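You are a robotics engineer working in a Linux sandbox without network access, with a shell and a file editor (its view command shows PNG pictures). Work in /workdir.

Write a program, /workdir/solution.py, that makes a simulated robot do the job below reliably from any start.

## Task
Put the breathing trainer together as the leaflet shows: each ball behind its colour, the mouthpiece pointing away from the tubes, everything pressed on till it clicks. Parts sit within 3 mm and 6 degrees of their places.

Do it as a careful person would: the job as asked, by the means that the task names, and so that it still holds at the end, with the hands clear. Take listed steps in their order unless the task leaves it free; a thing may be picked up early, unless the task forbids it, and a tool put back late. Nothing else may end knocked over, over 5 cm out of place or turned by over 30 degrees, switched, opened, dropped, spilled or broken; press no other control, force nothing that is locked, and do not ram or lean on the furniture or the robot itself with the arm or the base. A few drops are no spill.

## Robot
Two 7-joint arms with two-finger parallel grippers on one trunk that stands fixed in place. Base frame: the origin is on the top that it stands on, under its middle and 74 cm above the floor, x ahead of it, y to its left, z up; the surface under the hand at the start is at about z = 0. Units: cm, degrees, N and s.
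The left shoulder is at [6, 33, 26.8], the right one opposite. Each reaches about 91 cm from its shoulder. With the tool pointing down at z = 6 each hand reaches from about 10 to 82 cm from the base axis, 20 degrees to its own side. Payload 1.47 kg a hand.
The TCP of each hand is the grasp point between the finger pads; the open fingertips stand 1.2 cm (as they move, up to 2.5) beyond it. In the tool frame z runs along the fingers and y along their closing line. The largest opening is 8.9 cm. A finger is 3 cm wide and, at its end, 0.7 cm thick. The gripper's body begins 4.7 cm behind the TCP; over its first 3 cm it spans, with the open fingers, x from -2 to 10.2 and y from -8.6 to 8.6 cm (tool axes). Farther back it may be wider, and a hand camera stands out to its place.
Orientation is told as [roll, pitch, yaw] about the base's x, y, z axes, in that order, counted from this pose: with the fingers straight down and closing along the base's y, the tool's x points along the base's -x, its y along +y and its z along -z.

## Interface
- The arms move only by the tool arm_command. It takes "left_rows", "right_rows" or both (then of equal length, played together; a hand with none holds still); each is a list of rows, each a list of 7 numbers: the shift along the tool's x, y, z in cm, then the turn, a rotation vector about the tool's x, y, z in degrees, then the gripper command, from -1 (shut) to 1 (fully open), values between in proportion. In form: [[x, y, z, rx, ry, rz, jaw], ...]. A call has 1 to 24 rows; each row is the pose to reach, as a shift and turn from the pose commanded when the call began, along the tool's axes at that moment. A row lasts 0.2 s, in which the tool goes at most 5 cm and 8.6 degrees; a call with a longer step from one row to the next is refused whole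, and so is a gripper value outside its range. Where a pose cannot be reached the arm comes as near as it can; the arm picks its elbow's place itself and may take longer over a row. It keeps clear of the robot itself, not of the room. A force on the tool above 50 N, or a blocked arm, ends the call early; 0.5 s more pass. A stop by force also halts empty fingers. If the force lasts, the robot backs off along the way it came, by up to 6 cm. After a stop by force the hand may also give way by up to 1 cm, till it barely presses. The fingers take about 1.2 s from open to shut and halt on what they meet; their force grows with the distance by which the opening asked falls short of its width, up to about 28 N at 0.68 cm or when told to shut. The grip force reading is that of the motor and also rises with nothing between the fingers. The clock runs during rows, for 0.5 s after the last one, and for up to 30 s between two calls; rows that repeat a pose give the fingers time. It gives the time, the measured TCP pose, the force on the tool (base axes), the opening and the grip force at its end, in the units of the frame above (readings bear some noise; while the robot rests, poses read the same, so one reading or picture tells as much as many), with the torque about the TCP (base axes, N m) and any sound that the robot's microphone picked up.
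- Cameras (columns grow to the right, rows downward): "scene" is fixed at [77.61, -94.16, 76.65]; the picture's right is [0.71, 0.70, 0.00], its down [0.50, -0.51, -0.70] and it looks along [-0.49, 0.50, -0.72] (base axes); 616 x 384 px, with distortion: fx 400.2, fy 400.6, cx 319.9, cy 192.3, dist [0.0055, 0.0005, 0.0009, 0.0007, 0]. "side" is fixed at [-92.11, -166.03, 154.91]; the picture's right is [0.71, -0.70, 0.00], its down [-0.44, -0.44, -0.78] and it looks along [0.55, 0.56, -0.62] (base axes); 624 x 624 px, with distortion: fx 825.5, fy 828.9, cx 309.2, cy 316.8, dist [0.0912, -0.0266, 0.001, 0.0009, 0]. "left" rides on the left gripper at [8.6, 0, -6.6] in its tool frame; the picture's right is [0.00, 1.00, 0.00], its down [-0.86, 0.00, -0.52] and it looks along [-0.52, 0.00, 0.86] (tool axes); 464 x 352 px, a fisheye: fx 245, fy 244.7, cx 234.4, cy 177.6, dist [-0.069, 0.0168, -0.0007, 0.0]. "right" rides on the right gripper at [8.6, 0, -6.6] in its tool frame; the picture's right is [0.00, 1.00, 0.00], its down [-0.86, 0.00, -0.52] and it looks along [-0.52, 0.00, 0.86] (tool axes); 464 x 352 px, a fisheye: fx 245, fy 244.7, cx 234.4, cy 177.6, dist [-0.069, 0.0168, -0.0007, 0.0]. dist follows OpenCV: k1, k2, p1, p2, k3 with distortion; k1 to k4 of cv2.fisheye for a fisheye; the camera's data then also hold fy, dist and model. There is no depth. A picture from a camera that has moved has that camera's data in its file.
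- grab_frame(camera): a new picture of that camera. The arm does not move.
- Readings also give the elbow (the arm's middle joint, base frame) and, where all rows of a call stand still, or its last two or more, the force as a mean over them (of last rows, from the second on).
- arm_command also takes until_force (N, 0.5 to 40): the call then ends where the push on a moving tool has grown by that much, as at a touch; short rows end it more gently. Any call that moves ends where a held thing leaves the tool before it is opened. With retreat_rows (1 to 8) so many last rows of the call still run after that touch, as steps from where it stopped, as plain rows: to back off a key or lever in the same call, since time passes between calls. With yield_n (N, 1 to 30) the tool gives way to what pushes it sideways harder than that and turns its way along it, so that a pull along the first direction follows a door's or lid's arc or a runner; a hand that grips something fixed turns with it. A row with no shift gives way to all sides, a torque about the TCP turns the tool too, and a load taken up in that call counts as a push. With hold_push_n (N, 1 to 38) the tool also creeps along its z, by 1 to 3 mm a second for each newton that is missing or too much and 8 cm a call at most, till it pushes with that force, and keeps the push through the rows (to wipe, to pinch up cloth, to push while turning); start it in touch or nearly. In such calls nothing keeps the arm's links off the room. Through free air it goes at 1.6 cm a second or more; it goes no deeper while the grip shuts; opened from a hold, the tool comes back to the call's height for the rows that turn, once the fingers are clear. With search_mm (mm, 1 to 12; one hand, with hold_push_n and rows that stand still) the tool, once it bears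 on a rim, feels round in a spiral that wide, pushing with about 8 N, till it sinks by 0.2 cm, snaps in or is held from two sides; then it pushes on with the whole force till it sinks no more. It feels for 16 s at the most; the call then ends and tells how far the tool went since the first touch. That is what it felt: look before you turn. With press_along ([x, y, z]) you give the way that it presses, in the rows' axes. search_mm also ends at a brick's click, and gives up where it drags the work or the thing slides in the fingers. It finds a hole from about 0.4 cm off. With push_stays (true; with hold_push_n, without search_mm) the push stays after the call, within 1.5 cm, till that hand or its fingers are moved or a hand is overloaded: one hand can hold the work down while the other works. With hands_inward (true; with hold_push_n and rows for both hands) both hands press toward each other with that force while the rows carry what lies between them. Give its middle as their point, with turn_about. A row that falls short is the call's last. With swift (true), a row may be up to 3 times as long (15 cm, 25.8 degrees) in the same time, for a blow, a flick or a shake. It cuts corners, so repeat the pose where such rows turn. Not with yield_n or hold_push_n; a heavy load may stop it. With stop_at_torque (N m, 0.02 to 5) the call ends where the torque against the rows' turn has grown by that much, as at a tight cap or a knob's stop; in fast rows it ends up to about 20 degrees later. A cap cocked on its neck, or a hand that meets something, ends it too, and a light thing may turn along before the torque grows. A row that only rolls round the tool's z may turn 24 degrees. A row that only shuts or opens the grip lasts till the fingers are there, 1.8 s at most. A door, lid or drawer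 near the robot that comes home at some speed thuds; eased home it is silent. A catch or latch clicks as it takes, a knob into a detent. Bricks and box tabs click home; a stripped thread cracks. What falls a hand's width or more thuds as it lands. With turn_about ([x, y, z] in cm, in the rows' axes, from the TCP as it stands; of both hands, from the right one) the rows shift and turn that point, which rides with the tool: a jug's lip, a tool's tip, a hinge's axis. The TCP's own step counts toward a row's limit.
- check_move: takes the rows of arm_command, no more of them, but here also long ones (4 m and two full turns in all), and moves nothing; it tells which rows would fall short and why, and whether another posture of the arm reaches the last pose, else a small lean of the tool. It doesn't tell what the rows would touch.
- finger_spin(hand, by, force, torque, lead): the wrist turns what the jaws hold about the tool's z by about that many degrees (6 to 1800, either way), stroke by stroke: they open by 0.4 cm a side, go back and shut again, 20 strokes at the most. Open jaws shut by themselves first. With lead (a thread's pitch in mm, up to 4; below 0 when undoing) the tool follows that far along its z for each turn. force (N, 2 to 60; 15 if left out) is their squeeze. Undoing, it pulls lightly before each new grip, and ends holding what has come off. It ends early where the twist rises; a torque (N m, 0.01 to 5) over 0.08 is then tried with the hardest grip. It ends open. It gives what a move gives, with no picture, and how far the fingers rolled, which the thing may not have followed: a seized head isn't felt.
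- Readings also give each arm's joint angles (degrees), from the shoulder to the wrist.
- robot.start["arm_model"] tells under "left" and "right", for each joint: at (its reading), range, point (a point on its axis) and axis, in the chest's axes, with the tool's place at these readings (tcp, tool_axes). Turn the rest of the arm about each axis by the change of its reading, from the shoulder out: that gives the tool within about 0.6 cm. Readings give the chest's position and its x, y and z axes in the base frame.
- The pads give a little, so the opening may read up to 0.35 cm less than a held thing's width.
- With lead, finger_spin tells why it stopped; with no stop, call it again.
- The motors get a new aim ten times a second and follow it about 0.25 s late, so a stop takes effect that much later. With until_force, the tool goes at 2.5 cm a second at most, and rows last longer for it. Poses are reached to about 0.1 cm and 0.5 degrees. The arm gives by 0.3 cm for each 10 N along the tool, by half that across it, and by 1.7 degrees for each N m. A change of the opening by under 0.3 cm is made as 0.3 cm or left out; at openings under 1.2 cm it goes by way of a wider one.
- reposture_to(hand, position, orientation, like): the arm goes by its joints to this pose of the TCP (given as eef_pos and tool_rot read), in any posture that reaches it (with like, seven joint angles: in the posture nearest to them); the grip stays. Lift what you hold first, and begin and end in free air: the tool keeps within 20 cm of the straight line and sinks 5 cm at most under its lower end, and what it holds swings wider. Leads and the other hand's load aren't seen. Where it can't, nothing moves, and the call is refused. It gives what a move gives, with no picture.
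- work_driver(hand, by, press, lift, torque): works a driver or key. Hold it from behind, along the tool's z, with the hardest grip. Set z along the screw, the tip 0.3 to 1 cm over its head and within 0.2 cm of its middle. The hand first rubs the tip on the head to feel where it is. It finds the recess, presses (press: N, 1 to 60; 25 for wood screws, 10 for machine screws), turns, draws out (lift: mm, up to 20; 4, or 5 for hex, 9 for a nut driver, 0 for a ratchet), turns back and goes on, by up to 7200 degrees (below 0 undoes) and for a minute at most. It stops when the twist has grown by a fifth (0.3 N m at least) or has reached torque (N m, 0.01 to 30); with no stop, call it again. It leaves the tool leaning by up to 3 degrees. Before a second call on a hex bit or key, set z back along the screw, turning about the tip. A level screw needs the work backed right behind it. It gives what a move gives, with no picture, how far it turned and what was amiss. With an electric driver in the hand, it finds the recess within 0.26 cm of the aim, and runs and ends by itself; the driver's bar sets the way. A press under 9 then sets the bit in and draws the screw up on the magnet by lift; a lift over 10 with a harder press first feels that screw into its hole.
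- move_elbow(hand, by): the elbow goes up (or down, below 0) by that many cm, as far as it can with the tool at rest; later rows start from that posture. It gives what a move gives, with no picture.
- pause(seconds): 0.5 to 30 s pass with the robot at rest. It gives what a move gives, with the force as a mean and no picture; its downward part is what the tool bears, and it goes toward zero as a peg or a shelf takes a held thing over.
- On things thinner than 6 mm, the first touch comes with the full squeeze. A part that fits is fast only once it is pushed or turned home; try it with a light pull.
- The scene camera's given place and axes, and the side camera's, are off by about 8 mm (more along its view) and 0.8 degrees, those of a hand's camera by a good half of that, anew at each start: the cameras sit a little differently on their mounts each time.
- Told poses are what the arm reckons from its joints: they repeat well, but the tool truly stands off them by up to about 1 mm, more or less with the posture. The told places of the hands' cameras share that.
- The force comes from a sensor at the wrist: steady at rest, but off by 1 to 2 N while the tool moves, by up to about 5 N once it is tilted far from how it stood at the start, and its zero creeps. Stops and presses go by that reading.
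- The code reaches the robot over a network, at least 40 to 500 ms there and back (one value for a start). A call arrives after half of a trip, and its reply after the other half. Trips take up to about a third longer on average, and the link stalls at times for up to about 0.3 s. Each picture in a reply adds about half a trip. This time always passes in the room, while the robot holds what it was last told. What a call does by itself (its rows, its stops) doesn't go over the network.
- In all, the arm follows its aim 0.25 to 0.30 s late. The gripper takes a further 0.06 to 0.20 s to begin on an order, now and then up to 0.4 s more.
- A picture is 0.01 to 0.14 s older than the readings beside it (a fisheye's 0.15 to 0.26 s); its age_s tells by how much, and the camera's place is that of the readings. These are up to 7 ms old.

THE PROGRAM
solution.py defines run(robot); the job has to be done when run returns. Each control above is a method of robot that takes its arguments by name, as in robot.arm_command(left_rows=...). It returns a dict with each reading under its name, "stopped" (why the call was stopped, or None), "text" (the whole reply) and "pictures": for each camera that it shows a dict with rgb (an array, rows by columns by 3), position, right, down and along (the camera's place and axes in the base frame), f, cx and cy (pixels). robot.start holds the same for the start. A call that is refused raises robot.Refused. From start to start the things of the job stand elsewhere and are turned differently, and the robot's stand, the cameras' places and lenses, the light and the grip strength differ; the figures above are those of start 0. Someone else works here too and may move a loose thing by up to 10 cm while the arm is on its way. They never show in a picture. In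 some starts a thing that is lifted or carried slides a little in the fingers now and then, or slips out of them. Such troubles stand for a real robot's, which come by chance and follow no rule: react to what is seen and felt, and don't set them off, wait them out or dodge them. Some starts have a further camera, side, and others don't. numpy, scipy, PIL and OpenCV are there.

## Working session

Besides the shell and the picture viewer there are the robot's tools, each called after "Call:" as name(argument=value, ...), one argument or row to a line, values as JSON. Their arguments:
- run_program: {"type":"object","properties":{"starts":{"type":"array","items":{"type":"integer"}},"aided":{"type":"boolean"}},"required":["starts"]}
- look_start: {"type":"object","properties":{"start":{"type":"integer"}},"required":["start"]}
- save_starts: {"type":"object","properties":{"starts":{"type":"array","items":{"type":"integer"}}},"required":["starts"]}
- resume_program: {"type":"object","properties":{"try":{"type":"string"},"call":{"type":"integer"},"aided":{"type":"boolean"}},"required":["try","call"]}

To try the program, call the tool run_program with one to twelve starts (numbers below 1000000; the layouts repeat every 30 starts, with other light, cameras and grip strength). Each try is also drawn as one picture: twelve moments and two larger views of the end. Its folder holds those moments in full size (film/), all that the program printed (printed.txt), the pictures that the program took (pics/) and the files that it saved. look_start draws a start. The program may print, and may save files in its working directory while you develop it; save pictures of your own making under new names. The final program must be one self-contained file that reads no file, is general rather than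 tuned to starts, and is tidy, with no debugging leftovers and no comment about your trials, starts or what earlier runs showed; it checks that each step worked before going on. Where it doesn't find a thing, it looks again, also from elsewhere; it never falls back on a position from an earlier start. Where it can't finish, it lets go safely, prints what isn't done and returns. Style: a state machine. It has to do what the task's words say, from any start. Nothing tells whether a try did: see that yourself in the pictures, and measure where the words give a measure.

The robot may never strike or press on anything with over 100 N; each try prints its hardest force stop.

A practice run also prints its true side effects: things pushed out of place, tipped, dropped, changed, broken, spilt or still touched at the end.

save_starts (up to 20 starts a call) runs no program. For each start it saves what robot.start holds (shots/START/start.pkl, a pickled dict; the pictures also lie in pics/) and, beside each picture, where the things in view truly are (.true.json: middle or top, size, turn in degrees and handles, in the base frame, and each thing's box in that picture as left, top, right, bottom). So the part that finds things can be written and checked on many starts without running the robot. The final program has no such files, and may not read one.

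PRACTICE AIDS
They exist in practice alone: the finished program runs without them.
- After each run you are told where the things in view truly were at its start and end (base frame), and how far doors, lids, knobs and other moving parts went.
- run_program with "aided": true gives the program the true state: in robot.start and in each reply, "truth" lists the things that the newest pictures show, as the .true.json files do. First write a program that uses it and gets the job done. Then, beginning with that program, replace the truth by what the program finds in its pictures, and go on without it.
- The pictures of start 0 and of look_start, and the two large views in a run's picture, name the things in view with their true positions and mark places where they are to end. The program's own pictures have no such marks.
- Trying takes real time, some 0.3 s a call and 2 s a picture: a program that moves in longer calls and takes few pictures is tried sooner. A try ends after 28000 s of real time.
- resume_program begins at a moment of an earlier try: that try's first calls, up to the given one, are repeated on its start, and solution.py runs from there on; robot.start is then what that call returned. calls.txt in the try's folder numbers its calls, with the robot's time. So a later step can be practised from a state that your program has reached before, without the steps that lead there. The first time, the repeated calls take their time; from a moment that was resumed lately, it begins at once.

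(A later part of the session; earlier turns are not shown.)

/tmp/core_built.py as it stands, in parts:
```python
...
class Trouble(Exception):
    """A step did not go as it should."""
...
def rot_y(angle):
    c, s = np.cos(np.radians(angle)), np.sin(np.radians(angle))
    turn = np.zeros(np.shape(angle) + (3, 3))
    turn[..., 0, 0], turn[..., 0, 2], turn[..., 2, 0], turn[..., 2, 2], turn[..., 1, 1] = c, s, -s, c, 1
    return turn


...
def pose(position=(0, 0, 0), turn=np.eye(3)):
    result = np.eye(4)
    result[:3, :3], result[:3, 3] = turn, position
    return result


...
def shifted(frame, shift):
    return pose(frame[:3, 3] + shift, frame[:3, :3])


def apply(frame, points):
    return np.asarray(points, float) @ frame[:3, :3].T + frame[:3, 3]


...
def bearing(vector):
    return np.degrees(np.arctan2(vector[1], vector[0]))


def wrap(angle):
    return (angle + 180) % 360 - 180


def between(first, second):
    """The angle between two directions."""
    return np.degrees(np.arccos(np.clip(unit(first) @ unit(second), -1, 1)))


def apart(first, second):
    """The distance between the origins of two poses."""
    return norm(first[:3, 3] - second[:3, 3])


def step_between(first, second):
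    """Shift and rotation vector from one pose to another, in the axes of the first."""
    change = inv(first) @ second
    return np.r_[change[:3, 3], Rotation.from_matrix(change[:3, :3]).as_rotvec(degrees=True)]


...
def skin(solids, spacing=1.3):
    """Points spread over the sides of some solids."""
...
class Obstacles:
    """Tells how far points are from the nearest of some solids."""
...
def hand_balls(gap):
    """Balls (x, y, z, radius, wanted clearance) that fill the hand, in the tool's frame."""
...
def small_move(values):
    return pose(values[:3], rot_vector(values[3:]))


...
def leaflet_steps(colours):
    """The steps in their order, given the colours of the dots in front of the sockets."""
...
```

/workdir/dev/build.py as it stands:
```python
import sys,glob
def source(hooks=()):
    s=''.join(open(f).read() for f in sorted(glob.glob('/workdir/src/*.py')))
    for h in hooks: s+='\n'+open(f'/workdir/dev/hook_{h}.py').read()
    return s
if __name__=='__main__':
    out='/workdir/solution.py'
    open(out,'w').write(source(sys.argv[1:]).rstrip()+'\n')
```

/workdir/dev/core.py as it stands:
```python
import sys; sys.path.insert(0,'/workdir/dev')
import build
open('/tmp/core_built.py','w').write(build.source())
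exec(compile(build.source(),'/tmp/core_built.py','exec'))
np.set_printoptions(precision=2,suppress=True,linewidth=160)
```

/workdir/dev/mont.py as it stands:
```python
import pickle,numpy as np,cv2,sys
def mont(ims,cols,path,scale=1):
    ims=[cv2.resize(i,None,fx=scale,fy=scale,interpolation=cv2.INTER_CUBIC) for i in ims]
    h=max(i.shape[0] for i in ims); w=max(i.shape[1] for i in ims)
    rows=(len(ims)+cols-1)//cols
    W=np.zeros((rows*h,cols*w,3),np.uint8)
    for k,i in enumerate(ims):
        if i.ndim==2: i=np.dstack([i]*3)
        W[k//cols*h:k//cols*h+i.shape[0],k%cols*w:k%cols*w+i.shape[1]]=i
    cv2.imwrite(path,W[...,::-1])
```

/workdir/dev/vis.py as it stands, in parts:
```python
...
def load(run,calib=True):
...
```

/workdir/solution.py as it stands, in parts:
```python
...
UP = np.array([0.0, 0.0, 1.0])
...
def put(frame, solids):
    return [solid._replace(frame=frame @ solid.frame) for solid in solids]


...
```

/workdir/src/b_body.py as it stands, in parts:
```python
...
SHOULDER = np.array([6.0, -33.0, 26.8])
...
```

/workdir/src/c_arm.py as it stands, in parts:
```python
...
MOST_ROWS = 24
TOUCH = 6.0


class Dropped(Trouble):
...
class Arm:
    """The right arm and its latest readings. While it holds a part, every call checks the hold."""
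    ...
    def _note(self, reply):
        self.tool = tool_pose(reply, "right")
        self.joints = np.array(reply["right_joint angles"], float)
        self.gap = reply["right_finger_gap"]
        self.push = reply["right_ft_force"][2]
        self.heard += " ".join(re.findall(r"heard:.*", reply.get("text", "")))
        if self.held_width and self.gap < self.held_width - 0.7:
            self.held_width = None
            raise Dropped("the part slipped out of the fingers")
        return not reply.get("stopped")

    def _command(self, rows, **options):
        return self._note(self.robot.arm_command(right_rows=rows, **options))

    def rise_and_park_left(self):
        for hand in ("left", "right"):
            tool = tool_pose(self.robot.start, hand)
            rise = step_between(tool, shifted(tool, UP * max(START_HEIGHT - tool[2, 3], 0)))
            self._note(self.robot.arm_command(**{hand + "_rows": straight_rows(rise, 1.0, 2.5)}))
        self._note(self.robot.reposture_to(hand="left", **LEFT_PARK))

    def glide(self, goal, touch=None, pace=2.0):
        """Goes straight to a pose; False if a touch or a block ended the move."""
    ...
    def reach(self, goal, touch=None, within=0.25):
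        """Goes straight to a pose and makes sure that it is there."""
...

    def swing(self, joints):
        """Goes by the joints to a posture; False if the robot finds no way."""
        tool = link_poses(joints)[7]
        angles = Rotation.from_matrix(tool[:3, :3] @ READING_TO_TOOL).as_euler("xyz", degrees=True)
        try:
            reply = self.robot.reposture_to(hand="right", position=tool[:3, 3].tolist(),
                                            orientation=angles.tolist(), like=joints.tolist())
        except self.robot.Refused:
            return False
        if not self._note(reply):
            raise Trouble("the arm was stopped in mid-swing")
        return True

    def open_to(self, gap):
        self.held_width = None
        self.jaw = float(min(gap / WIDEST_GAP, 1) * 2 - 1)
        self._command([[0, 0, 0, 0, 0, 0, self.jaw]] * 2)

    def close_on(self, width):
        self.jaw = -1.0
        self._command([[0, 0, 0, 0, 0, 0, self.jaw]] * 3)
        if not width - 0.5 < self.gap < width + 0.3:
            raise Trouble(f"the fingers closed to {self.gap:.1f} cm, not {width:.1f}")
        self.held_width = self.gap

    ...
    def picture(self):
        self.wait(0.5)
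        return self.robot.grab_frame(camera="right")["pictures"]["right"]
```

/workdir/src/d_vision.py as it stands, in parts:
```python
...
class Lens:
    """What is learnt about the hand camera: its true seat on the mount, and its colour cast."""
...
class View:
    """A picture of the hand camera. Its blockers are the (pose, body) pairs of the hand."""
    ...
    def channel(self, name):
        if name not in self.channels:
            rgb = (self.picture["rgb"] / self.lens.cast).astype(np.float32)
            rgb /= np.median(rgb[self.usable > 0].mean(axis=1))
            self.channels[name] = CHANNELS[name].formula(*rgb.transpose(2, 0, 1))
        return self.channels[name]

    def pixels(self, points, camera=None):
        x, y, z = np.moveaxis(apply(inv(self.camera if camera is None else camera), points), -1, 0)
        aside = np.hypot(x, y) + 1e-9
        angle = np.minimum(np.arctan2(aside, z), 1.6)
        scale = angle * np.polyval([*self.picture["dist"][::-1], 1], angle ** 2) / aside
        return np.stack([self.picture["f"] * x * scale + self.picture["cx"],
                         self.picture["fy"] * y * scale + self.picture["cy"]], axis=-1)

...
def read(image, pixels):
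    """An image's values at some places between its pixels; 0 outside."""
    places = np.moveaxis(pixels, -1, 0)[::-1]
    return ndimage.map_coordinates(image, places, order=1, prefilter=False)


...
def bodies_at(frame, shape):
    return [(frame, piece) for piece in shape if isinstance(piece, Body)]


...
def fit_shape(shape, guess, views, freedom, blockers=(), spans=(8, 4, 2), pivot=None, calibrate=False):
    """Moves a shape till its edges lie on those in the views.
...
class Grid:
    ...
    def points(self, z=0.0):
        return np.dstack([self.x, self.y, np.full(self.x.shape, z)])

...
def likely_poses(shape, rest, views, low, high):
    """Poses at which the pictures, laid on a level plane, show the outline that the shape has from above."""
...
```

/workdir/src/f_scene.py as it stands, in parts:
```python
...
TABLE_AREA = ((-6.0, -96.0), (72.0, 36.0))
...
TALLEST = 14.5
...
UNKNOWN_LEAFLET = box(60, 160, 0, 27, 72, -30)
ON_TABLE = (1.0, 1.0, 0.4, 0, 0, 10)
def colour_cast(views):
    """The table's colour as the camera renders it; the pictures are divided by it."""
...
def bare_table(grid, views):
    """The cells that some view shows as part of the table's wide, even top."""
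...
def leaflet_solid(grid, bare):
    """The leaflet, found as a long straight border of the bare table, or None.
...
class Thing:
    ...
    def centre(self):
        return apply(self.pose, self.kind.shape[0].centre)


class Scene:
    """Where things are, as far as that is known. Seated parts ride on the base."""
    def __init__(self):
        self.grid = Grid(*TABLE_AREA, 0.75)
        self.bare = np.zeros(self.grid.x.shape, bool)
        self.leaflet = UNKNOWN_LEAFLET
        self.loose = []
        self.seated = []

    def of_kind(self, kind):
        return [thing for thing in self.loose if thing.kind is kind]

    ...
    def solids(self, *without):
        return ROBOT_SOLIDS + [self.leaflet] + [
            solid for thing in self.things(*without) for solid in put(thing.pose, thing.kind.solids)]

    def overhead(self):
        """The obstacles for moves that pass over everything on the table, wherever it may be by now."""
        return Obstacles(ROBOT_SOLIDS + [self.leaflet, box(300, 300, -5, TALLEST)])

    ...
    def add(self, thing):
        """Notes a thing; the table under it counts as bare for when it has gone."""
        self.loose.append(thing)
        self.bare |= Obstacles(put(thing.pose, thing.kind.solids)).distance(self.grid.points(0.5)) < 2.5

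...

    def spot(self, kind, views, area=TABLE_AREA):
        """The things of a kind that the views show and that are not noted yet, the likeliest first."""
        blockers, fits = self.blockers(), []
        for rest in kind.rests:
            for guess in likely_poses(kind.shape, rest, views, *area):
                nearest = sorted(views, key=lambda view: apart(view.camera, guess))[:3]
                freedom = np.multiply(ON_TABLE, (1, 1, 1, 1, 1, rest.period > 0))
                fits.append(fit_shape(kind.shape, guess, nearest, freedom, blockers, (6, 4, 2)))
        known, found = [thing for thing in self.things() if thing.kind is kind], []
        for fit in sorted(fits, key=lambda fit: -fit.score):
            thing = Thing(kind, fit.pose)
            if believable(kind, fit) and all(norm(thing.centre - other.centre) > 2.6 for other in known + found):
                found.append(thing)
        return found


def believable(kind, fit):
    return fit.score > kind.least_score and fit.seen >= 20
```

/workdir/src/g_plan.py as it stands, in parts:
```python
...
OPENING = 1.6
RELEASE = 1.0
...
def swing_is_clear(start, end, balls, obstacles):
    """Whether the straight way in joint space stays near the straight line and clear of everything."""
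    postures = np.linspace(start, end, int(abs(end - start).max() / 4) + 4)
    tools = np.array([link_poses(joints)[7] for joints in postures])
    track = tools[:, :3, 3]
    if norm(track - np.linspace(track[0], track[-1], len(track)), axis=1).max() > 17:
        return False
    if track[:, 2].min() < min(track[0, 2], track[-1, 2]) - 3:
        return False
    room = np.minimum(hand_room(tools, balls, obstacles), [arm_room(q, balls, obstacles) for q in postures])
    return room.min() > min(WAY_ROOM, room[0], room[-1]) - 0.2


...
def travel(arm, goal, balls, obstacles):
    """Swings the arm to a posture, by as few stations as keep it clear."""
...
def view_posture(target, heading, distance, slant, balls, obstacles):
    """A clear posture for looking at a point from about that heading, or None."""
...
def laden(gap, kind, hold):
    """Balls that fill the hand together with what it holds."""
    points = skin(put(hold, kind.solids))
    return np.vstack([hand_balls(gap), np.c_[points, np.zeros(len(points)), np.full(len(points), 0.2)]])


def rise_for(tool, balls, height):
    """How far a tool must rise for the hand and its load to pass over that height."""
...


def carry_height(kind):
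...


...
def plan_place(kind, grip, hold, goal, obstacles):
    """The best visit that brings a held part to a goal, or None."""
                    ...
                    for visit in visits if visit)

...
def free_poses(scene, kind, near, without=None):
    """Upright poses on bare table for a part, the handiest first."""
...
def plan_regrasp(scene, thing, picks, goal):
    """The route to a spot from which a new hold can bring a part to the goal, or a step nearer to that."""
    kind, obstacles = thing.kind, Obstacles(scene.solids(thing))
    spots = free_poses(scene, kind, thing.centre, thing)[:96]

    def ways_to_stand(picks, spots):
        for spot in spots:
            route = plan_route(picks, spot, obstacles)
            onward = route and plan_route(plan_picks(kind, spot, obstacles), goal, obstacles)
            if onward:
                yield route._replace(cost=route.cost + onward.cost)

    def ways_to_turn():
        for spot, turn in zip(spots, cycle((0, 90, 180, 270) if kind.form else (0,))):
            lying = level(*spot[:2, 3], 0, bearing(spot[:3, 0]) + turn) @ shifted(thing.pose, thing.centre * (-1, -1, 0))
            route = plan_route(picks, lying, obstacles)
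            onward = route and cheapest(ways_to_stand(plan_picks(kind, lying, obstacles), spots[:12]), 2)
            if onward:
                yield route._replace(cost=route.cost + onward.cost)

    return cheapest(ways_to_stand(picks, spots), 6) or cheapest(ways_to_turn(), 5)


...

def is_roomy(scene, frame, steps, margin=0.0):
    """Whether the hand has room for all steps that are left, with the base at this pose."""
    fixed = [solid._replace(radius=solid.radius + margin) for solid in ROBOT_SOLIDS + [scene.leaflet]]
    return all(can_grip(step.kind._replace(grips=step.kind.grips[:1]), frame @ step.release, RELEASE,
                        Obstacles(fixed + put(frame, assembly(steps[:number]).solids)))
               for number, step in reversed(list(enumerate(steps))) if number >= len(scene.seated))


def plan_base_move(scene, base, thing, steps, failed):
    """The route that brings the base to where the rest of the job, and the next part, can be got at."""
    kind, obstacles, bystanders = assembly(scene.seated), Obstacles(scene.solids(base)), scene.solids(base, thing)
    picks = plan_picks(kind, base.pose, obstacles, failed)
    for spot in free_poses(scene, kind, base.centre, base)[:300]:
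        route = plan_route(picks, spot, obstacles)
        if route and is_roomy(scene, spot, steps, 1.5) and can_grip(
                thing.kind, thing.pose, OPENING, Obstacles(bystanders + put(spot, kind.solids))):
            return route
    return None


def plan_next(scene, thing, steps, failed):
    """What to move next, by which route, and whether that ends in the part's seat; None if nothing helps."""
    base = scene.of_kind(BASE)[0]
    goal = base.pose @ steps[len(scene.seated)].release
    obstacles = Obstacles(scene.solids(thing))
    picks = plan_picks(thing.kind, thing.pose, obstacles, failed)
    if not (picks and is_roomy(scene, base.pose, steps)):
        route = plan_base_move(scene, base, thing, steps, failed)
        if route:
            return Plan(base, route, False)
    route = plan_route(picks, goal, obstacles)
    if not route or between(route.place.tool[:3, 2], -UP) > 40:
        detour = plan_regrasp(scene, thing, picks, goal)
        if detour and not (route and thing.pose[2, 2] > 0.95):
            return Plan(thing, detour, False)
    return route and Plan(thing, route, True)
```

```bash
cd /workdir && python3 - <<'E'
p='/workdir/src/g_plan.py'; s=open(p).read()
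s=s.replace("def is_roomy(scene, frame, steps, margin=0.0):","def is_roomy(scene, frame, steps, margin):")
s=s.replace("is_roomy(scene, spot, steps, 1.5)","is_roomy(scene, spot, steps, 2.5)")
s=s.replace("is_roomy(scene, base.pose, steps))","is_roomy(scene, base.pose, steps, 1.0))")
s=s.replace("thing.centre, thing)[:96]","thing.centre, thing)[:12 if kind.form else 96]")
open(p,'w').write(s)
E
cat > src/h_job.py <<'E'
# ---------------------------------------------------------------- the job

SURVEY_SPOTS = ((26, -74), (33, -56), (24, -38), (33, -20), (24, -2), (30, 12))
MOST_SETBACKS = 8


class State(Enum):
    PREPARE = auto()
    SURVEY = auto()
    STUDY_BASE = auto()
    CHOOSE = auto()
    FIND = auto()
    PICK = auto()
    CARRY = auto()
    SEAT = auto()
    SET_DOWN = auto()
    CHECK = auto()
    RECOVER = auto()
    INSPECT = auto()
    GIVE_UP = auto()
    DONE = auto()


def outward(point):
    """The heading at which the camera stands beyond a point, seen from the arm's foot."""
    return bearing(np.subtract(point[:2], SHOULDER[:2]))


def around(point, reach):
    return point[:2] - reach, point[:2] + reach


def dot_colours(base, views):
    """The colours of the base's three dots, in the order of the sockets."""
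    dots = apply(base.pose, [(*dot, PLATE_TOP) for dot in DOTS])
    strength = {colour: sum(read(view.channel(colour), view.pixels(dots)).clip(0) for view in views)
                for colour in COLOURS}
    return max(permutations(COLOURS), key=lambda order: sum(strength[colour][i] for i, colour in enumerate(order)))


def measure_hold(kind, grip, hold, view):
    """How a part sits in the fingers now; it may have slid since it was last seen."""
    pivot = pose(apply(view.tool @ hold, grip.point), view.tool[:3, :3])
    freedom = (0.3, 0.03, 0.3, *np.multiply((1, 4, 0 if kind.form else 2), kind.form != "ball"))
    fits = [fit_shape(kind.shape, view.tool @ hold, [view], freedom, spans=(6, 3, 2), pivot=pivot)]
    if fits[0].score < kind.least_score + 0.1:
        for x, z, tip in product((0, -0.6, 0.6), (0, -0.6, 0.6, 1.2), (0,) if kind.form == "ball" else (0, -12, 12)):
            guess = pivot @ pose((x, 0, z), rot_y(tip)) @ inv(pivot) @ view.tool @ hold
            fit = fit_shape(kind.shape, guess, [view], freedom, spans=(10, 5, 2), pivot=pivot)
            fits.append(fit._replace(score=fit.score - 0.1))
    best = max(fits, key=lambda fit: fit.score)
    return inv(view.tool) @ best.pose if believable(kind, best) else hold


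class Job:
    """The state machine. Each state is a method that returns the next state."""

    def __init__(self, robot):
        self.robot, self.arm, self.lens, self.scene = robot, Arm(robot), Lens(robot.start), Scene()
        self.survey_views = []
        self.steps = []
        self.plan = None
        self.hold = None
        self.place = None
        self.sought = None
        self.setbacks = 0
        self.failed_picks = []
        self.failed_presses = 0

    def run(self):
        state = State.PREPARE
        while state is not State.DONE:
            try:
                state = getattr(self, state.name.lower())()
            except (Trouble, self.robot.Refused) as trouble:
                print(f"{state.name.lower()}: {trouble}")
                self.setbacks += 1
                state = State.RECOVER if self.setbacks <= MOST_SETBACKS else State.GIVE_UP

    # ---- helpers

    @property
    def step(self):
        return self.steps[len(self.scene.seated)]

    @property
    def base(self):
        return self.scene.of_kind(BASE)[0]

    def wanted(self, kind):
        """How many things of a kind should be lying about."""
        left = sum(step.kind is kind for step in self.steps[len(self.scene.seated):])
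        held = self.hold is not None and self.plan.thing.kind is kind
        return (1 if kind is BASE or kind is TRAY else left) - held

    def hand(self):
        gap = round(self.arm.gap, 1)
        return hand_balls(gap) if self.hold is None else laden(gap, self.plan.route.kind, self.hold)

    def way_obstacles(self):
        low = self.hold is not None and carry_height(self.plan.route.kind) < TALLEST
        return Obstacles(self.scene.solids()) if low else self.scene.overhead()

    def swing_to(self, joints):
        travel(self.arm, joints, self.hand(), self.way_obstacles())

    def rise(self):
        """Goes straight up till the hand and its load are over everything."""
        height = TALLEST if self.hold is None else carry_height(self.plan.route.kind)
        rise = max(rise_for(self.arm.tool, self.hand(), height),
                   rise_for(self.arm.tool, hand_balls(round(self.arm.gap, 1)), TALLEST))
        if rise > 0.3:
            self.arm.reach(shifted(self.arm.tool, UP * rise), within=1.0)

    def look(self):
        """Takes a picture, and with it measures how a held part sits."""
        view = View(self.arm.picture(), self.lens, self.arm.gap)
        if self.hold is not None:
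            self.hold = measure_hold(self.plan.route.kind, self.plan.route.grip, self.hold, view)
            view.blockers += bodies_at(view.tool @ self.hold, self.plan.route.kind.shape)
        return view

    def look_at(self, point, headings, distance, slant):
        """The views of a point from those of the headings that the arm can get to."""
        views = []
        for heading in headings:
            joints = view_posture(point, heading, distance, slant, self.hand(), self.way_obstacles())
            if joints is not None:
                self.swing_to(joints)
                views.append(self.look())
        return views

    def look_over_table(self):
        spots = SURVEY_SPOTS if self.arm.tool[1, 3] < SHOULDER[1] else SURVEY_SPOTS[::-1]
        return [view for spot in spots for view in self.look_at(np.r_[spot, 0], [outward(spot) / 2], 42, 0)]

    def searches(self, place):
        """Ever wider looks for something last seen at a place, as (views, area) pairs."""
        place = place * (1, 1, 0)
        yield self.look_at(place + 4 * UP, outward(place) + np.array([-50, 50]), 27, 22), around(place, 16)
        yield self.look_over_table(), TABLE_AREA
        cells = self.scene.grid.points()[10::22, 10::22][ndimage.maximum_filter(self.scene.bare, 9)[10::22, 10::22]]
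        for cell in sorted(cells, key=lambda cell: norm(cell - place)):
            yield self.look_at(cell + 4 * UP, [outward(cell)], 25, 15), around(cell, 13)

    def miss(self, thing):
        """Forgets a thing that is not where it was, and has it looked for."""
        self.scene.loose.remove(thing)
        self.scene.last_seen[thing.kind.name] = thing.centre
        raise Trouble(f"the {thing.kind.name} is not where it was")

    def follow(self, thing, views):
        """Measures a thing anew; the last of the views must show it."""
        if not self.scene.track(thing, views):
            self.miss(thing)

    def aim(self):
        """The tool pose that brings the held part to its place."""
        return (self.base.pose if self.plan.to_seat else np.eye(4)) @ self.place @ inv(self.hold)

    def let_go(self):
        self.arm.ease_off()
        self.hold = None
        self.arm.open_to(self.plan.route.grip.width + RELEASE)
        self.rise()

    # ---- states

    def prepare(self):
        self.arm.rise_and_park_left()
        return State.SURVEY

    def survey(self):
        views = self.survey_views = self.look_over_table()
        self.lens.cast = colour_cast(views)
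        self.scene.map_table(views)
        self.scene.update(views, TABLE_AREA, [(BASE, 1)])
        return State.CHOOSE

    def study_base(self):
        """Looks at the base from all round, to learn the dots' colours and how the camera sits."""
        base, views = self.base, []
        for heading, distance, slant in ((-170, 24, 20), (-90, 24, 20), (0, 24, 20), (-90, 38, 0)):
            views += self.look_at(base.centre, [bearing(base.pose[:3, 0]) + heading], distance, slant)
            if not believable(BASE, fit_shape(BASE.shape, base.pose, views[-1:], ON_TABLE, spans=(12, 8, 4, 2))):
                self.miss(base)
        self.lens.offset = np.eye(4)
        fit = fit_shape(BASE.shape, shifted(base.pose, -UP * base.pose[2, 3]), views, (1, 1, 0, 0, 0, 10),
                        spans=(12, 8, 4, 3, 2), calibrate=True)
        if fit.score < BASE.least_score + 0.1:
            self.miss(base)
        base.pose = fit.pose
        self.steps = leaflet_steps(dot_colours(base, views))
        kinds = [TRAY, COVER, FILTER, MOUTHPIECE, *BALLS.values()]
        self.scene.update(self.survey_views, TABLE_AREA, [(kind, 1) for kind in kinds])
        return State.CHOOSE

    def choose(self):
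        if not self.scene.of_kind(BASE):
            self.sought = BASE
            return State.FIND
        if not self.steps:
            return State.STUDY_BASE
        if self.hold is not None:
            return State.CARRY
        if len(self.scene.seated) == len(self.steps):
            return State.INSPECT
        things = self.scene.of_kind(self.step.kind)
        if not things:
            self.sought = self.step.kind
            return State.FIND
        for thing in sorted(things, key=lambda thing: apart(thing.pose, self.base.pose)):
            self.plan = plan_next(self.scene, thing, self.steps, self.failed_picks)
            if self.plan:
                return State.PICK
        self.miss(things[0])

    def find(self):
        kinds = [BASE, TRAY, COVER, FILTER, MOUTHPIECE, *BALLS.values(), TUBE] if self.steps else [BASE]
        trays = self.scene.of_kind(TRAY)
        place = self.scene.last_seen.get(self.sought.name, trays[0].centre if trays else np.r_[SURVEY_SPOTS[2], 0])
        for views, area in self.searches(place):
            self.scene.update(views, area, [(kind, self.wanted(kind)) for kind in kinds])
            if self.scene.of_kind(self.sought):
                return State.CHOOSE
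        self.setbacks += MOST_SETBACKS // 2
        raise Trouble(f"the {self.sought.name} is nowhere to be seen")

    def pick(self):
        thing, route = self.plan.thing, self.plan.route
        hold = inv(route.pick.tool) @ route.pick.part
        self.arm.open_to(route.grip.width + OPENING)
        self.swing_to(route.pick.hover)
        views = [self.look()]
        self.follow(thing, views)
        if apart(thing.pose @ inv(hold), route.pick.tool) > 0.8:
            raise Trouble(f"the {thing.kind.name} has shifted")
        top = skin(put(thing.pose, route.kind.solids))[:, 2].max()
        tool = thing.pose @ inv(hold)
        self.arm.reach(shifted(tool, UP * rise_for(tool, self.hand(), top - 0.5)), TOUCH)
        self.follow(thing, views + [self.look()])
        self.failed_picks.append(route.pick.tool)
        self.arm.land(thing.pose @ inv(hold))
        self.arm.close_on(route.grip.width)
        self.failed_picks.pop()
        hold = inv(self.arm.tool) @ thing.pose
        self.hold = shifted(hold, apply(hold, route.grip.point) * (0, -1, 0))
        self.scene.loose.remove(thing)
        self.rise()
        return State.CARRY

    def carry(self):
        self.look()
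        route, obstacles = self.plan.route, Obstacles(self.scene.solids())
        goal = self.base.pose @ self.step.release if self.plan.to_seat else route.place.part
        visit = plan_place(route.kind, route.grip, self.hold, goal, obstacles)
        if not visit:
            self.plan = self.plan._replace(to_seat=False)
            goals = free_poses(self.scene, route.kind, self.arm.tool[:3, 3])[:96] + [route.pick.part]
            visit = next(filter(None, (plan_place(route.kind, route.grip, self.hold, goal, obstacles)
                                       for goal in goals)), None)
            if not visit:
                raise Trouble(f"there is no place to put the {route.kind.name}")
        self.place = inv(self.base.pose) @ visit.part if self.plan.to_seat else visit.part
        self.swing_to(visit.hover)
        return State.SEAT if self.plan.to_seat else State.SET_DOWN

    def seat(self):
        kind, hovering = self.step.kind, self.aim()
        views = [self.look()]
        self.follow(self.base, views)
        if norm(step_between(hovering, self.aim()) * (1, 1, 1, 0.15, 0.15, 0.15)) > 1.2:
            raise Trouble(f"the base or the {kind.name} has shifted")
        self.arm.reach(shifted(self.aim(), UP * (kind.entry + 1.2)), TOUCH)
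        self.follow(self.base, views + [self.look()])
        if not kind.force:
            self.arm.land(self.aim())
        else:
            self.arm.reach(shifted(self.aim(), UP * (kind.entry + 0.4)), TOUCH, within=0.1)
            if not self.arm.press(kind.entry + 0.4, kind.force + 5 + 4 * self.failed_presses, self.failed_presses > 0):
                self.failed_presses += 1
                raise Trouble(f"the {kind.name} did not click home")
        self.let_go()
        return State.CHECK

    def set_down(self):
        thing = self.plan.thing
        self.look()
        self.arm.reach(shifted(self.aim(), UP), TOUCH)
        self.look()
        self.arm.reach(shifted(self.aim(), UP * 0.4), TOUCH, within=0.15)
        self.arm.touch_down(1.2)
        thing.pose = self.place
        self.scene.add(thing)
        self.let_go()
        return State.CHOOSE

    def check(self):
        step = self.step
        seat = self.base.pose @ step.seat
        views = self.look_at(apply(seat, step.kind.shape[0].centre), [bearing(self.base.pose[:3, 0]) - 90], 22, 35)
        self.scene.seated.append(step)
        self.follow(self.base, views)
        self.scene.misfit(step, views)
        self.setbacks, self.failed_picks, self.failed_presses = 0, [], 0
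        return State.CHOOSE

    def recover(self):
        if self.hold is not None and not self.arm.held_width:
            self.scene.last_seen[self.plan.thing.kind.name] = apply(self.arm.tool, self.hold[:3, 3])
            self.hold = None
        if self.hold is None and self.arm.jaw == -1:
            self.arm.open_to(max(self.arm.gap, self.plan.route.grip.width) + RELEASE)
        self.rise()
        return State.CHOOSE if self.survey_views else State.PREPARE

    def inspect(self):
        views = self.look_at(self.base.centre + 5 * UP, bearing(self.base.pose[:3, 0]) + np.array([-130, -50]), 24, 35)
        self.follow(self.base, views)
        for step in self.steps:
            self.scene.misfit(step, views)
        print("The breathing trainer is put together.")
        return State.DONE

    def give_up(self):
        print("Not done:", ", ".join(step.name for step in self.steps[len(self.scene.seated):]) or "everything")
        return State.DONE


def run(robot):
    Job(robot).run()
E
python3 - <<'E'
p='/workdir/src/f_scene.py'; s=open(p).read()
s=s.replace('''        self.seated = []
''','''        self.seated = []
        self.last_seen = {}
''')
a=s.index('    def spot(self'); b=s.index('def believable')
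s=s[:a]+'''    def map_table(self, views):
        self.bare = bare_table(self.grid, views)
        self.leaflet = leaflet_solid(self.grid, self.bare) or UNKNOWN_LEAFLET

    def fit(self, thing, views, spans):
        """Fits a thing to the views nearest to it; it may shift on the table and turn about the vertical."""
        spins = not (thing.kind.form and abs(thing.pose[2, 2]) > 0.95)
        freedom = np.multiply(ON_TABLE, (1, 1, thing.kind is not BASE or thing not in self.loose, 1, 1, spins))
        nearest = sorted(views, key=lambda view: apart(view.camera, thing.pose))[:3]
        blockers = [pair for pair in self.blockers() if pair[0] is not thing.pose]
        return fit_shape(thing.kind.shape, thing.pose, nearest, freedom, blockers, spans)

    def track(self, thing, views):
        """Corrects a thing's pose by the views; False if the last of them does not show it there."""
        fit = self.fit(thing, views[-1:], (10, 5, 2))
        if not believable(thing.kind, fit):
            return False
        if len(views) > 1:
            joint = self.fit(thing, views, (6, 3, 2))
            fit = joint if joint.score > 0.75 * fit.score else fit
        thing.pose = fit.pose
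        return True

    def spot(self, kind, views, area):
        """The things of a kind that the views show and that are not noted yet, the likeliest first."""
        fits = [self.fit(Thing(kind, guess), views, (6, 4, 2))
                for rest in kind.rests for guess in likely_poses(kind.shape, rest, views, *area)]
        known, found = [thing for thing in self.things() if thing.kind is kind], []
        for fit in sorted(fits, key=lambda fit: -fit.score):
            thing = Thing(kind, shifted(fit.pose, -UP * fit.pose[2, 3]) if kind is BASE else fit.pose)
            if believable(kind, fit) and all(norm(thing.centre - other.centre) > 2.6 for other in known + found):
                found.append(thing)
        return found

    def update(self, views, area, wanted):
        """Brings an area up to date: forgets what has gone, and looks for what is missing of each kind."""
        for kind, count in wanted if views else ():
            for thing in self.of_kind(kind):
                if (area[0] < thing.centre[:2]).all() and (thing.centre[:2] < area[1]).all():
                    fit = self.fit(thing, views, (6, 4, 2))
                    if fit.seen > 60 and fit.score < kind.least_score / 2:
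                        self.loose.remove(thing)
                        self.last_seen[kind.name] = thing.centre
            missing = count - len(self.of_kind(kind))
            for thing in self.spot(kind, views, area)[:missing] if missing > 0 else ():
                self.add(thing)

    def misfit(self, step, views):
        """How a seated part lies in the views: the fit, and its shift and turn from the seat."""
        seat = self.of_kind(BASE)[0].pose @ step.seat
        blockers = [pair for pair in self.blockers() if not np.allclose(pair[0], seat)]
        turns = np.multiply((2, 2, 0 if step.kind.form else 4), step.kind.form != "ball")
        fit = fit_shape(step.kind.shape, seat, views, (0.2, 0.2, 0.3, *turns), blockers, (5, 3, 2))
        return fit, step_between(seat, fit.pose)


'''+s[b:]
open(p,'w').write(s)

p='/workdir/src/c_arm.py'; s=open(p).read()
s=s.replace('''    def swing(self, joints):''','''    def land(self, goal):
        """Comes down gently on a pose; a light touch just short of it will do."""
        if self.glide(goal, TOUCH):
            self.reach(goal, TOUCH, within=0.15)
        elif apart(self.tool, goal) < 0.35:
            self.ease_off()
        else:
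            raise Trouble("the hand met something on its way down")

    def _downward(self, depth, pace):
        way = -UP @ self.tool[:3, :3]
        return [[*map(float, way * part), 0, 0, 0, self.jaw]
                for part in np.linspace(0, depth, min(int(depth / pace), MOST_ROWS) + 1)[1:]]

    def touch_down(self, depth):
        """Lowers the hand till what it holds rests on something."""
        if self._command(self._downward(depth, 0.06), until_force=2.5):
            raise Trouble("the part did not come to rest")

    def press(self, depth, force, feel_round):
        """Presses the held part straight down; True if it clicked."""
        self.heard = ""
        if feel_round:
            way = [float(part) for part in -UP @ self.tool[:3, :3]]
            self._command([[0, 0, 0, 0, 0, 0, self.jaw]] * 2, hold_push_n=min(force, 38), search_mm=5, press_along=way)
        else:
            self._command(self._downward(depth + force * GIVE, 0.1), until_force=min(force, 40))
        return bool(re.search("snap|click", self.heard))

    def ease_off(self):
        """Rises till the hand no longer presses."""
        for _ in range(3):
            if self.push > 3:
                self.glide(shifted(self.tool, UP * (self.push - 1) * GIVE * 0.7))

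    def swing(self, joints):''')
s=s.replace("TOUCH = 6.0\n","TOUCH = 6.0\nGIVE = 0.05\n")
s=s.replace('''        self.push = reply["right_ft_force"][2]
''','''        self.force = reply["right_ft_force"][2]
''').replace("self.push","self.force")
open(p,'w').write(s)
p='/workdir/src/d_vision.py'; s=open(p).read()
s=s.replace('''        if name not in self.channels:
''','''        key = name, *self.lens.cast
        if key not in self.channels:
''').replace("self.channels[name]","self.channels[key]")
open(p,'w').write(s)
E
cat > dev/hook_log.py <<'E'
import pickle, time, traceback
class Recorder:
    def __init__(s, robot):
        s.r=robot; s.start=robot.start; s.Refused=robot.Refused; s.f=open('calls.pkl','wb'); s.n=0; s.last=robot.start; s.truth=robot.start.get('truth') or []
        pickle.dump(robot.start,s.f)
    def __getattr__(s,name):
        def call(**kw):
            s.n+=1
            try: r=getattr(s.r,name)(**kw)
            except s.Refused as e:
                pickle.dump((name,kw,str(e)),s.f); s.f.flush(); raise
            pickle.dump((name,kw,{k:v for k,v in r.items() if k!='pictures' or name=='grab_frame'}),s.f); s.f.flush()
            s.last=r
            if name=='grab_frame': s.truth=r.get('truth') or []
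            return r
        return call
LOG=open('log.txt','w')
def L(*a): print(*a,file=LOG,flush=True)
TN={'base':'trainer base','tray':'peg drainer','tube':'clear tube','cover':'trainer cover','filter':'air filter'}
TC={'base':(0,0,6.85),'tray':(0,0,1),'tube':(0,0,5.75),'cover':(0,0,.9),'filter':(0,0,1.92),'mouthpiece':(0,-1.05,1.55)}
def f2(v): return '['+' '.join('%.2f'%x for x in v)+']'
def terr(kind,F,axes=np.eye(3)):
    c=apply(F,TC.get(kind.name,(0,0,0))); T=[t for t in REC.truth if t['name']==TN.get(kind.name,kind.name)]
    if not T: return 'at '+f2(c)
    t=min(T,key=lambda t:norm(c-t['centre']))
    return 'err '+f2((c-t['centre'])@axes)+(' dyaw %.1f'%wrap(bearing(F[:3,0])-t['yaw']) if not kind.form and t['tilt']<20 else '')+(' tilt %.1f/%d'%(between(F[:3,2],UP),t['tilt']) if kind.form!='ball' and kind.name!='base' else '')
def wrapf(owner,name,after):
    f=getattr(owner,name) if not isinstance(owner,dict) else owner[name]
    def g(*a,**k):
        r=f(*a,**k); after(r,*a,**k); return r
    if isinstance(owner,dict): owner[name]=g
    else: setattr(owner,name,g)
LASTFIT=[]
wrapf(globals(),'fit_shape',lambda r,*a,**k:LASTFIT.append(r))
def scores(n): 
    s=' '.join('%.2f/%d'%(f.score,f.seen) for f in LASTFIT[-n:]); LASTFIT.clear(); return s
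wrapf(Scene,'track',lambda r,s,t,v:L('   track',t.kind.name,r,scores(len(v) > 1 and r and 2 or 1),terr(t.kind,t.pose)))
wrapf(Scene,'spot',lambda r,s,k,v,a:L('   spot',k.name,len(v),'views',f2(sorted([f.score for f in LASTFIT],reverse=True)[:5]),scores(1)and'',[terr(k,t.pose) for t in r[:4]]))
wrapf(Scene,'misfit',lambda r,s,st,v:L('   misfit',st.name,scores(1),f2(r[1]),terr(st.kind,r[0].pose)))
wrapf(Scene,'map_table',lambda r,s,v:L('   leaflet',f2(apply(s.leaflet.frame,(-6,-20,-15.5))),s.leaflet is not UNKNOWN_LEAFLET))
wrapf(globals(),'measure_hold',lambda r,k,g,h,v:L('   hold',len(LASTFIT),'%.2f'%max(f.score for f in LASTFIT[-37:]),scores(1),'moved',f2(np.r_[apply(r,g.point)-apply(h,g.point),step_between(inv(h),inv(r))[4]*0+np.degrees(Rotation.from_matrix(r[:3,:3]@h[:3,:3].T).as_rotvec())]),'gap',JOB.arm.gap,terr(k,v.tool@r,v.tool[:3,:3])))
_mh=measure_hold
def measure_hold(*a): LASTFIT.clear(); return _mh(*a)
wrapf(globals(),'plan_next',lambda r,*a:L('   plan',r and (r.thing.kind.name,r.to_seat,'lean %d>%d cost %.1f'%(between(r.route.pick.tool[:3,2],-UP),between(r.route.place.tool[:3,2],-UP),r.route.cost),f2(r.route.pick.part[:3,3]),f2(r.route.place.part[:3,3]))))
wrapf(Arm,'press',lambda r,a,*b:L('   press',r,f2(b),'short',f2(a.tool[:3,3]-JOB.aim()[:3,3]),'F',REC.last['right_ft_force'],REC.last['stopped'],a.heard))
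wrapf(Arm,'close_on',lambda r,a,w:L('   closed',a.gap,REC.last['right_finger_force'],REC.last['right_ft_force']))
wrapf(Job,'study_base',lambda r,j:L('   lens',f2(step_between(np.eye(4),j.lens.offset)),f2(j.lens.cast),terr(BASE,j.base.pose),[s.name for s in j.steps[3:6]]))
def logged(name):
    f=getattr(Job,name)
    def g(s):
        L(name.upper(),'call',REC.n,'t',REC.last.get('t'),'cpu %.0f'%time.process_time()); LASTFIT.clear()
        try: return f(s)
        except Exception as e:
            L('   !!',type(e).__name__,e,'| call',REC.n,'tool',f2(s.arm.tool[:3,3]),'gap',s.arm.gap,REC.last.get('stopped'),REC.last.get('right_ft_force'))
            if not isinstance(e,(Trouble,REC.Refused)): L(traceback.format_exc())
            raise
    setattr(Job,name,g)
for st in State:
    if st is not State.DONE: logged(st.name.lower())
def run(robot):
    global REC,JOB
    REC=Recorder(robot); JOB=Job(REC); JOB.run()
E
python3 dev/build.py log && python3 -c "import solution"
```

```text
(no output)
```

Call:
run_program(
  starts=[46,31],
  aided=true,
)

```text
start 46: the program ran to its end; ended at 807 s after 455 calls; force stops 0; side effects: breath filter is still touched; picture: runs/012_start46/film.png
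truly, at the start (base frame, cm): trainer base middle [30.1, -48.5, 6.9], turned 8.0 degrees; red ball middle [19.4, -30.2, 1.7], turned 157.0 degrees; yellow ball middle [24.2, -19.2, 1.7], turned 157.0 degrees; green ball middle [20.5, -23.1, 1.7], turned -39.0 degrees; clear tube middle [31.5, -22.4, 6.4], turned 157.0 degrees; clear tube middle [29.1, -27.9, 6.4], turned 157.0 degrees; clear tube middle [26.8, -33.4, 6.4], turned 157.0 degrees; trainer cover middle [46.1, -69.0, 0.9], turned 172.0 degrees; air filter middle [12.1, -52.4, 1.9], turned -27.0 degrees; mouthpiece middle [20.2, -75.9, 1.6], turned -68.0 degrees; red lead middle [38.4, -1.3, 0.2]; filter holder middle [27.0, -64.0, 0.5], turned -90.0 degrees; blue lead middle [38.5, -10.3, 0.2]; lead chart middle [59.1, 16.0, 8.9], turned -90.0 degrees; red plug middle [23.7, -3.6, 0.6], turned -90.0 degrees; red plug middle [23.7, 1.0, 0.6], turned -90.0 degrees
truly, at the end (base frame, cm): trainer base middle [29.4, -48.0, 6.9], turned 11.0 degrees; red ball middle [24.1, -46.6, 2.7], turned 33.0 degrees; yellow ball middle [27.8, -45.8, 2.7], turned -58.0 degrees; green ball middle [31.5, -45.0, 2.7], turned -98.0 degrees; clear tube middle [31.5, -45.1, 7.4], turned 146.0 degrees; clear tube middle [27.8, -45.9, 7.4], turned 148.0 degrees; clear tube middle [24.1, -46.6, 7.4], turned 94.0 degrees; trainer cover middle [28.9, -45.6, 13.4], turned 11.0 degrees; air filter middle [34.6, -49.6, 4.7], turned -83.0 degrees; mouthpiece middle [20.2, -75.9, 1.6], turned -68.0 degrees; filter holder middle [27.0, -64.0, 0.5], turned -90.0 degrees; leaflet middle [55.1, -39.0, 13.3], turned -102.0 degrees; peg drainer middle [25.4, -26.2, 1.0], turned -113.0 degrees; blue plug middle [23.7, -12.6, 0.6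], turned -90.0 degrees; blue lead middle [38.5, -10.3, 0.2]; muscle stimulator middle [36.0, 40.5, 3.7], turned -90.0 degrees
seat: the tube did not click home
seat: the tube did not click home
seat: the base is not where it was
seat: the base is not where it was
seat: the base is not where it was
seat: the cover did not click home
seat: the base is not where it was
seat: the base is not where it was
seat: the base is not where it was
seat: the base is not where it was
seat: the base is not where it was
seat: the base is not where it was
seat: the hand met something on its way
seat: the hand met something on its way
seat: the hand met something on its way
Not done: filter, mouthpiece

start 31: the program ran to its end; ended at 690 s after 309 calls; force stops 0; side effects: breath base is still touched; picture: runs/012_start31/film.png
truly, at the start (base frame, cm): trainer base middle [15.2, -50.3, 6.9], turned -56.0 degrees; red ball middle [26.8, -30.6, 1.7], turned 151.0 degrees; yellow ball middle [32.6, -20.1, 1.7], turned 151.0 degrees; green ball middle [29.7, -25.4, 1.7], turned 151.0 degrees; clear tube middle [39.6, -24.0, 6.4], turned 151.0 degrees; clear tube middle [36.7, -29.3, 6.4], turned 151.0 degrees; clear tube middle [33.8, -34.5, 6.4], turned 151.0 degrees; trainer cover middle [33.4, -53.0, 0.9], turned 72.0 degrees; air filter middle [19.8, -63.8, 1.9], turned 168.0 degrees; mouthpiece middle [33.2, -72.8, 1.6], turned -99.0 degrees; red lead middle [38.4, -1.3, 0.2]; blue lead middle [38.5, -10.3, 0.2]; lead chart middle [59.1, 16.0, 8.9], turned -90.0 degrees; filter holder middle [27.0, -64.0, 0.5], turned -90.0 degrees; red plug middle [23.7, -3.6, 0.6], turned -90.0 degrees; red plug middle [23.7, 1.0, 0.6], turned -90.0 degrees
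truly, at the end (base frame, cm): trainer base middle [5.7, -62.6, 9.1], turned -59.0 degrees; red ball middle [26.8, -30.6, 1.7], turned 151.0 degrees; yellow ball middle [32.6, -20.1, 1.7], turned 151.0 degrees; green ball middle [29.7, -25.4, 1.7], turned 151.0 degrees; clear tube middle [3.1, -69.3, 1.4], turned 136.0 degrees; clear tube middle [7.2, -60.3, 9.5], turned -5.0 degrees; clear tube middle [5.2, -57.1, 9.0], turned -179.0 degrees; trainer cover middle [33.4, -53.0, 0.9], turned 72.0 degrees; air filter middle [19.8, -63.8, 1.9], turned 168.0 degrees; mouthpiece middle [33.2, -72.8, 1.6], turned -99.0 degrees; filter holder middle [27.0, -64.0, 0.5], turned -90.0 degrees; muscle stimulator middle [36.0, 40.5, 3.7], turned -90.0 degrees
seat: the tube did not click home
seat: the tube did not click home
seat: the tube did not click home
seat: the tube did not click home
seat: the tube did not click home
seat: the tube did not click home
seat: the tube did not click home
seat: the base or the tube has shifted
seat: the tube did not click home
seat: the tube did not click home
seat: the tube did not click home
seat: the tube did not click home
seat: the tube did not click home
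pick: the tube is not where it was
set_down: the hand met something on its way
Not done: tube behind the green dot, red ball, yellow ball, green ball, cover, filter, mouthpiece
```

```bash
cd /workdir && head -75 runs/012_start46/log.txt | cut -c1-200
```

```text
PREPARE call 0 t 0.0 cpu 1
SURVEY call 3 t 7.2 cpu 1
   leaflet [45.00 -36.75 0.00] True
   spot base 6 views [0.98 0.26 0.19 0.16 0.11]  ['err [0.51 0.11 -0.05] dyaw -0.4']
CHOOSE call 21 t None cpu 3
STUDY_BASE call 21 t None cpu 3
   spot tray 6 views [0.98 0.95 0.89 0.86 0.77]  ['err [-0.16 0.12 -0.02] dyaw -0.6 tilt 0.0/0', 'err [4.59 40.31 0.77] dyaw -157.4 tilt 0.0/0']
   spot cover 6 views [0.84 0.44 0.33 0.24 0.20]  ['err [-0.10 0.02 0.02] dyaw -0.4 tilt 0.0/0']
   spot filter 6 views [0.46 0.25 0.18 0.14 0.13]  []
   spot mouthpiece 6 views [0.93 0.43 0.38 0.37 0.00]  ['err [-0.23 0.14 -0.03] dyaw 0.2 tilt 0.0/0']
   spot red ball 6 views [0.79 0.72 0.38 0.35 0.33]  ['err [0.01 0.15 0.13]']
   spot yellow ball 6 views [0.72 0.67 0.26 0.00 0.00]  ['err [-0.14 0.12 0.01]']
   spot green ball 6 views [0.86 0.75 0.46 0.33 0.21]  ['err [-0.02 0.15 0.25]']
   lens [0.14 0.32 0.01 -0.34 0.07 0.02] [0.97 1.02 1.01] err [-0.17 0.05 -0.05] dyaw -0.4 ['red ball', 'yellow ball', 'green ball']
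CHOOSE call 33 t None cpu 13
FIND call 33 t None cpu 13
   spot filter 2 views [0.96 0.07 0.05 0.05 0.05]  []
   spot tube 2 views [1.00 1.00 1.00 0.61 0.61]  ['err [-0.08 0.03 0.01] tilt 0.0/0', 'err [-0.10 0.06 0.02] tilt 0.0/0', 'err [-0.19 0.04 -0.00] tilt 0.0/0']
CHOOSE call 39 t None cpu 15
   plan ('tube', True, 'lean 11>11 cost 0.8', '[26.61 -33.36 0.65]', '[24.75 -46.72 1.65]')
PICK call 39 t None cpu 18
   track tube True 0.59/97 err [-0.15 0.03 -0.11] tilt 0.0/0
   track tube True 0.67/176 0.63/274 err [-0.17 0.08 -0.08] tilt 0.0/0
   closed 2.77 27.9 [0.2, -0.5, -0.1]
CARRY call 50 t 93.3 cpu 18
   hold 1 0.62 0.62/147 moved [0.02 0.04 -0.03 -0.76 -0.80 -0.00] gap 2.77 err [-0.28 -0.17 0.09] tilt 1.2/1
SEAT call 53 t 96.9 cpu 18
   hold 1 0.65 0.65/152 moved [0.02 0.02 -0.02 -0.20 -0.08 -0.00] gap 2.77 err [-0.28 0.05 0.03] tilt 0.2/1
   track base True 0.96/138 err [-0.18 0.01 -0.05] dyaw -0.2
   hold 1 0.66 0.66/152 moved [-0.04 0.01 0.04 0.50 0.01 0.00] gap 2.77 err [-0.35 -0.00 0.10] tilt 0.4/1
   track base True 0.64/204 0.72/342 err [-0.17 -0.00 -0.05] dyaw -0.2
   press True [0.85 22.00 0.00] short [0.08 -0.06 -0.06] F [-0.3, -0.4, 0.1] stopped in row 18 (right hand): the force on the tool changed by as much as was asked; the commanded pose now lies on the r
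CHECK call 62 t 114.8 cpu 19
   track base True 0.92/225 err [-0.19 0.02 -0.05] dyaw -0.6
   misfit tube behind the red dot 0.59/134 [0.30 0.28 -0.12 1.03 -1.45 0.00] err [-0.03 0.26 -0.13] tilt 1.8/0
CHOOSE call 65 t None cpu 19
   plan ('tube', True, 'lean 0>0 cost 0.3', '[29.00 -27.84 0.67]', '[28.61 -46.24 1.65]')
PICK call 65 t None cpu 22
   track tube True 0.63/89 err [-0.08 0.13 0.00] tilt 0.0/0
   track tube True 0.64/166 0.60/255 err [-0.07 0.08 0.00] tilt 0.0/0
   closed 2.77 28.1 [0.2, -0.5, 0.0]
CARRY call 76 t 141.4 cpu 22
   hold 1 0.60 0.60/150 moved [0.11 0.06 0.01 -0.40 -0.68 -0.00] gap 2.77 err [-0.16 -0.09 -0.07] tilt 0.8/1
SEAT call 79 t 144.9 cpu 22
   hold 1 0.49 0.49/152 moved [-0.15 0.01 0.14 0.39 -1.26 -0.00] gap 2.77 err [-0.46 -0.15 0.11] tilt 1.4/1
   track base True 0.86/167 err [-0.15 0.05 -0.05] dyaw -0.5
   hold 1 0.50 0.50/153 moved [0.04 0.01 -0.04 0.65 0.74 0.00] gap 2.77 err [-0.36 -0.23 0.08] tilt 1.0/2
   track base True 0.61/184 0.75/351 err [-0.14 0.05 -0.05] dyaw -0.5
   press False [0.85 22.00 0.00] short [0.33 -0.19 0.56] F [0.2, -0.5, 0.7] stopped in row 15 (right hand): the force on the tool changed by as much as was asked; the commanded pose now lies on the ro
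   !! Trouble the tube did not click home | call 86 tool [28.99 -46.31 13.09] gap 2.77 stopped in row 15 (right hand): the force on the tool changed by as much as was asked; the commanded pose now lie
RECOVER call 86 t 159.1 cpu 23
CHOOSE call 87 t 161.3 cpu 23
CARRY call 87 t 161.3 cpu 23
   hold 1 0.45 0.45/155 moved [0.07 0.03 -0.05 0.25 -2.38 -0.00] gap 2.77 err [-0.34 -0.08 0.00] tilt 2.1/1
SEAT call 90 t 164.0 cpu 23
   hold 1 0.47 0.47/155 moved [0.04 0.01 -0.04 -0.31 0.55 -0.00] gap 2.77 err [-0.23 -0.13 0.01] tilt 0.7/2
   track base True 0.83/167 err [-0.13 0.08 -0.05] dyaw -0.6
   hold 37 0.45 0.07/175 moved [-0.15 -0.00 0.12 -0.32 -2.18 0.00] gap 2.77 err [-0.66 -0.03 0.07] tilt 2.4/1
   track base True 0.69/171 0.81/339 err [-0.15 0.04 -0.05] dyaw -0.6
   press True [0.85 26.00 1.00] short [-0.46 0.14 -0.31] F [-0.9, 0.2, 2.0] stopped in row 2 (right hand): it sank and bears again, or is held from two sides; the commanded pose is now the measured on
CHECK call 99 t 192.9 cpu 24
   track base True 0.90/218 err [-0.18 0.12 -0.05] dyaw 0.0
   misfit tube behind the yellow dot 0.56/136 [-0.02 -0.12 0.05 -0.28 0.17 -0.00] err [-0.15 -0.02 0.05] tilt 0.3/0
CHOOSE call 102 t None cpu 24
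   plan ('tube', True, 'lean 0>0 cost 0.4', '[31.42 -22.37 0.66]', '[32.11 -45.37 1.65]')
PICK call 102 t None cpu 28
   track tube True 0.54/89 err [-0.11 0.06 0.06] tilt 0.0/0
   track tube True 0.52/166 0.55/255 err [-0.10 0.04 0.01] tilt 0.0/0
   closed 2.77 27.9 [0.1, -0.1, 0.0]
CARRY call 113 t 221.3 cpu 28
   hold 1 0.62 0.62/153 moved [0.04 0.07 0.02 -0.10 -0.51 0.00] gap 2.77 err [-0.18 -0.09 -0.03] tilt 0.6/0
SEAT call 116 t 225.0 cpu 28
   hold 1 0.53 0.53/154 moved [-0.25 0.01 0.22 -0.21 -2.41 -0.00] gap 2.77 err [-0.67 -0.07 0.16] tilt 2.6/0
   track base True 0.82/167 err [-0.14 0.15 -0.05] dyaw 0.1
   hold 37 0.34 0.10/147 moved [0.00 0.00 0.00 0.00 0.00 0.00] gap 2.77 err [-0.70 -0.10 0.22] tilt 0.1/3
```

```bash
cd /workdir/dev && cat >> vis.py <<'E'
def calls(run):
    f=open(f'/workdir/runs/{run}/calls.pkl','rb'); C=[]
    while True:
        try: C.append(pickle.load(f))
        except EOFError: return C
def views_of(run):
    """{call number: view}"""
    C=calls(run); lens=Lens(C[0]); txt=open(f'/workdir/runs/{run}/log.txt').read()
    m=re.search(r'lens \[(.*?)\] \[(.*?)\]',txt)
    if m: lens.offset=small_move(np.array(m[1].split(),float)); lens.cast=np.array(m[2].split(),float)
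    V={}; gap=8.9
    for n,c in enumerate(C[1:],1):
        if isinstance(c[2],str): continue
        gap=c[2].get('right_finger_gap',gap)
        if c[0]=='grab_frame':
            v=V[n]=View(c[2]['pictures']['right'],lens,gap); v.truth=c[2].get('truth'); v.gap=gap; v.n=n; v.run=run
    return V
E
cat > t.py <<'E'
from vis import *
V=views_of('012_start46'); ims=[]
for n in [n for n in V if 50<n<125 and abs(V[n].gap-2.77)<.2][:1]+[n for n in V if 112<n<125 and abs(V[n].gap-2.77)<.2]:
    v=V[n]; print(n)
    c=lambda im:cv2.resize(im[60:300,112:352],None,fx=2,fy=2,interpolation=cv2.INTER_CUBIC)
    ims.append(c((v.picture['rgb']/v.lens.cast).clip(0,255).astype(np.uint8)))
    ims.append(c(((v.channel('blue')+.05)/.6*255).clip(0,255).astype(np.uint8)))
    ims.append(c(((v.channel('ink')+.6)/.9*255).clip(0,255).astype(np.uint8)))
mont(ims[3:],3,'/workdir/pics/t.png')
E
python3 t.py
```

```text
52
115
118
121
```

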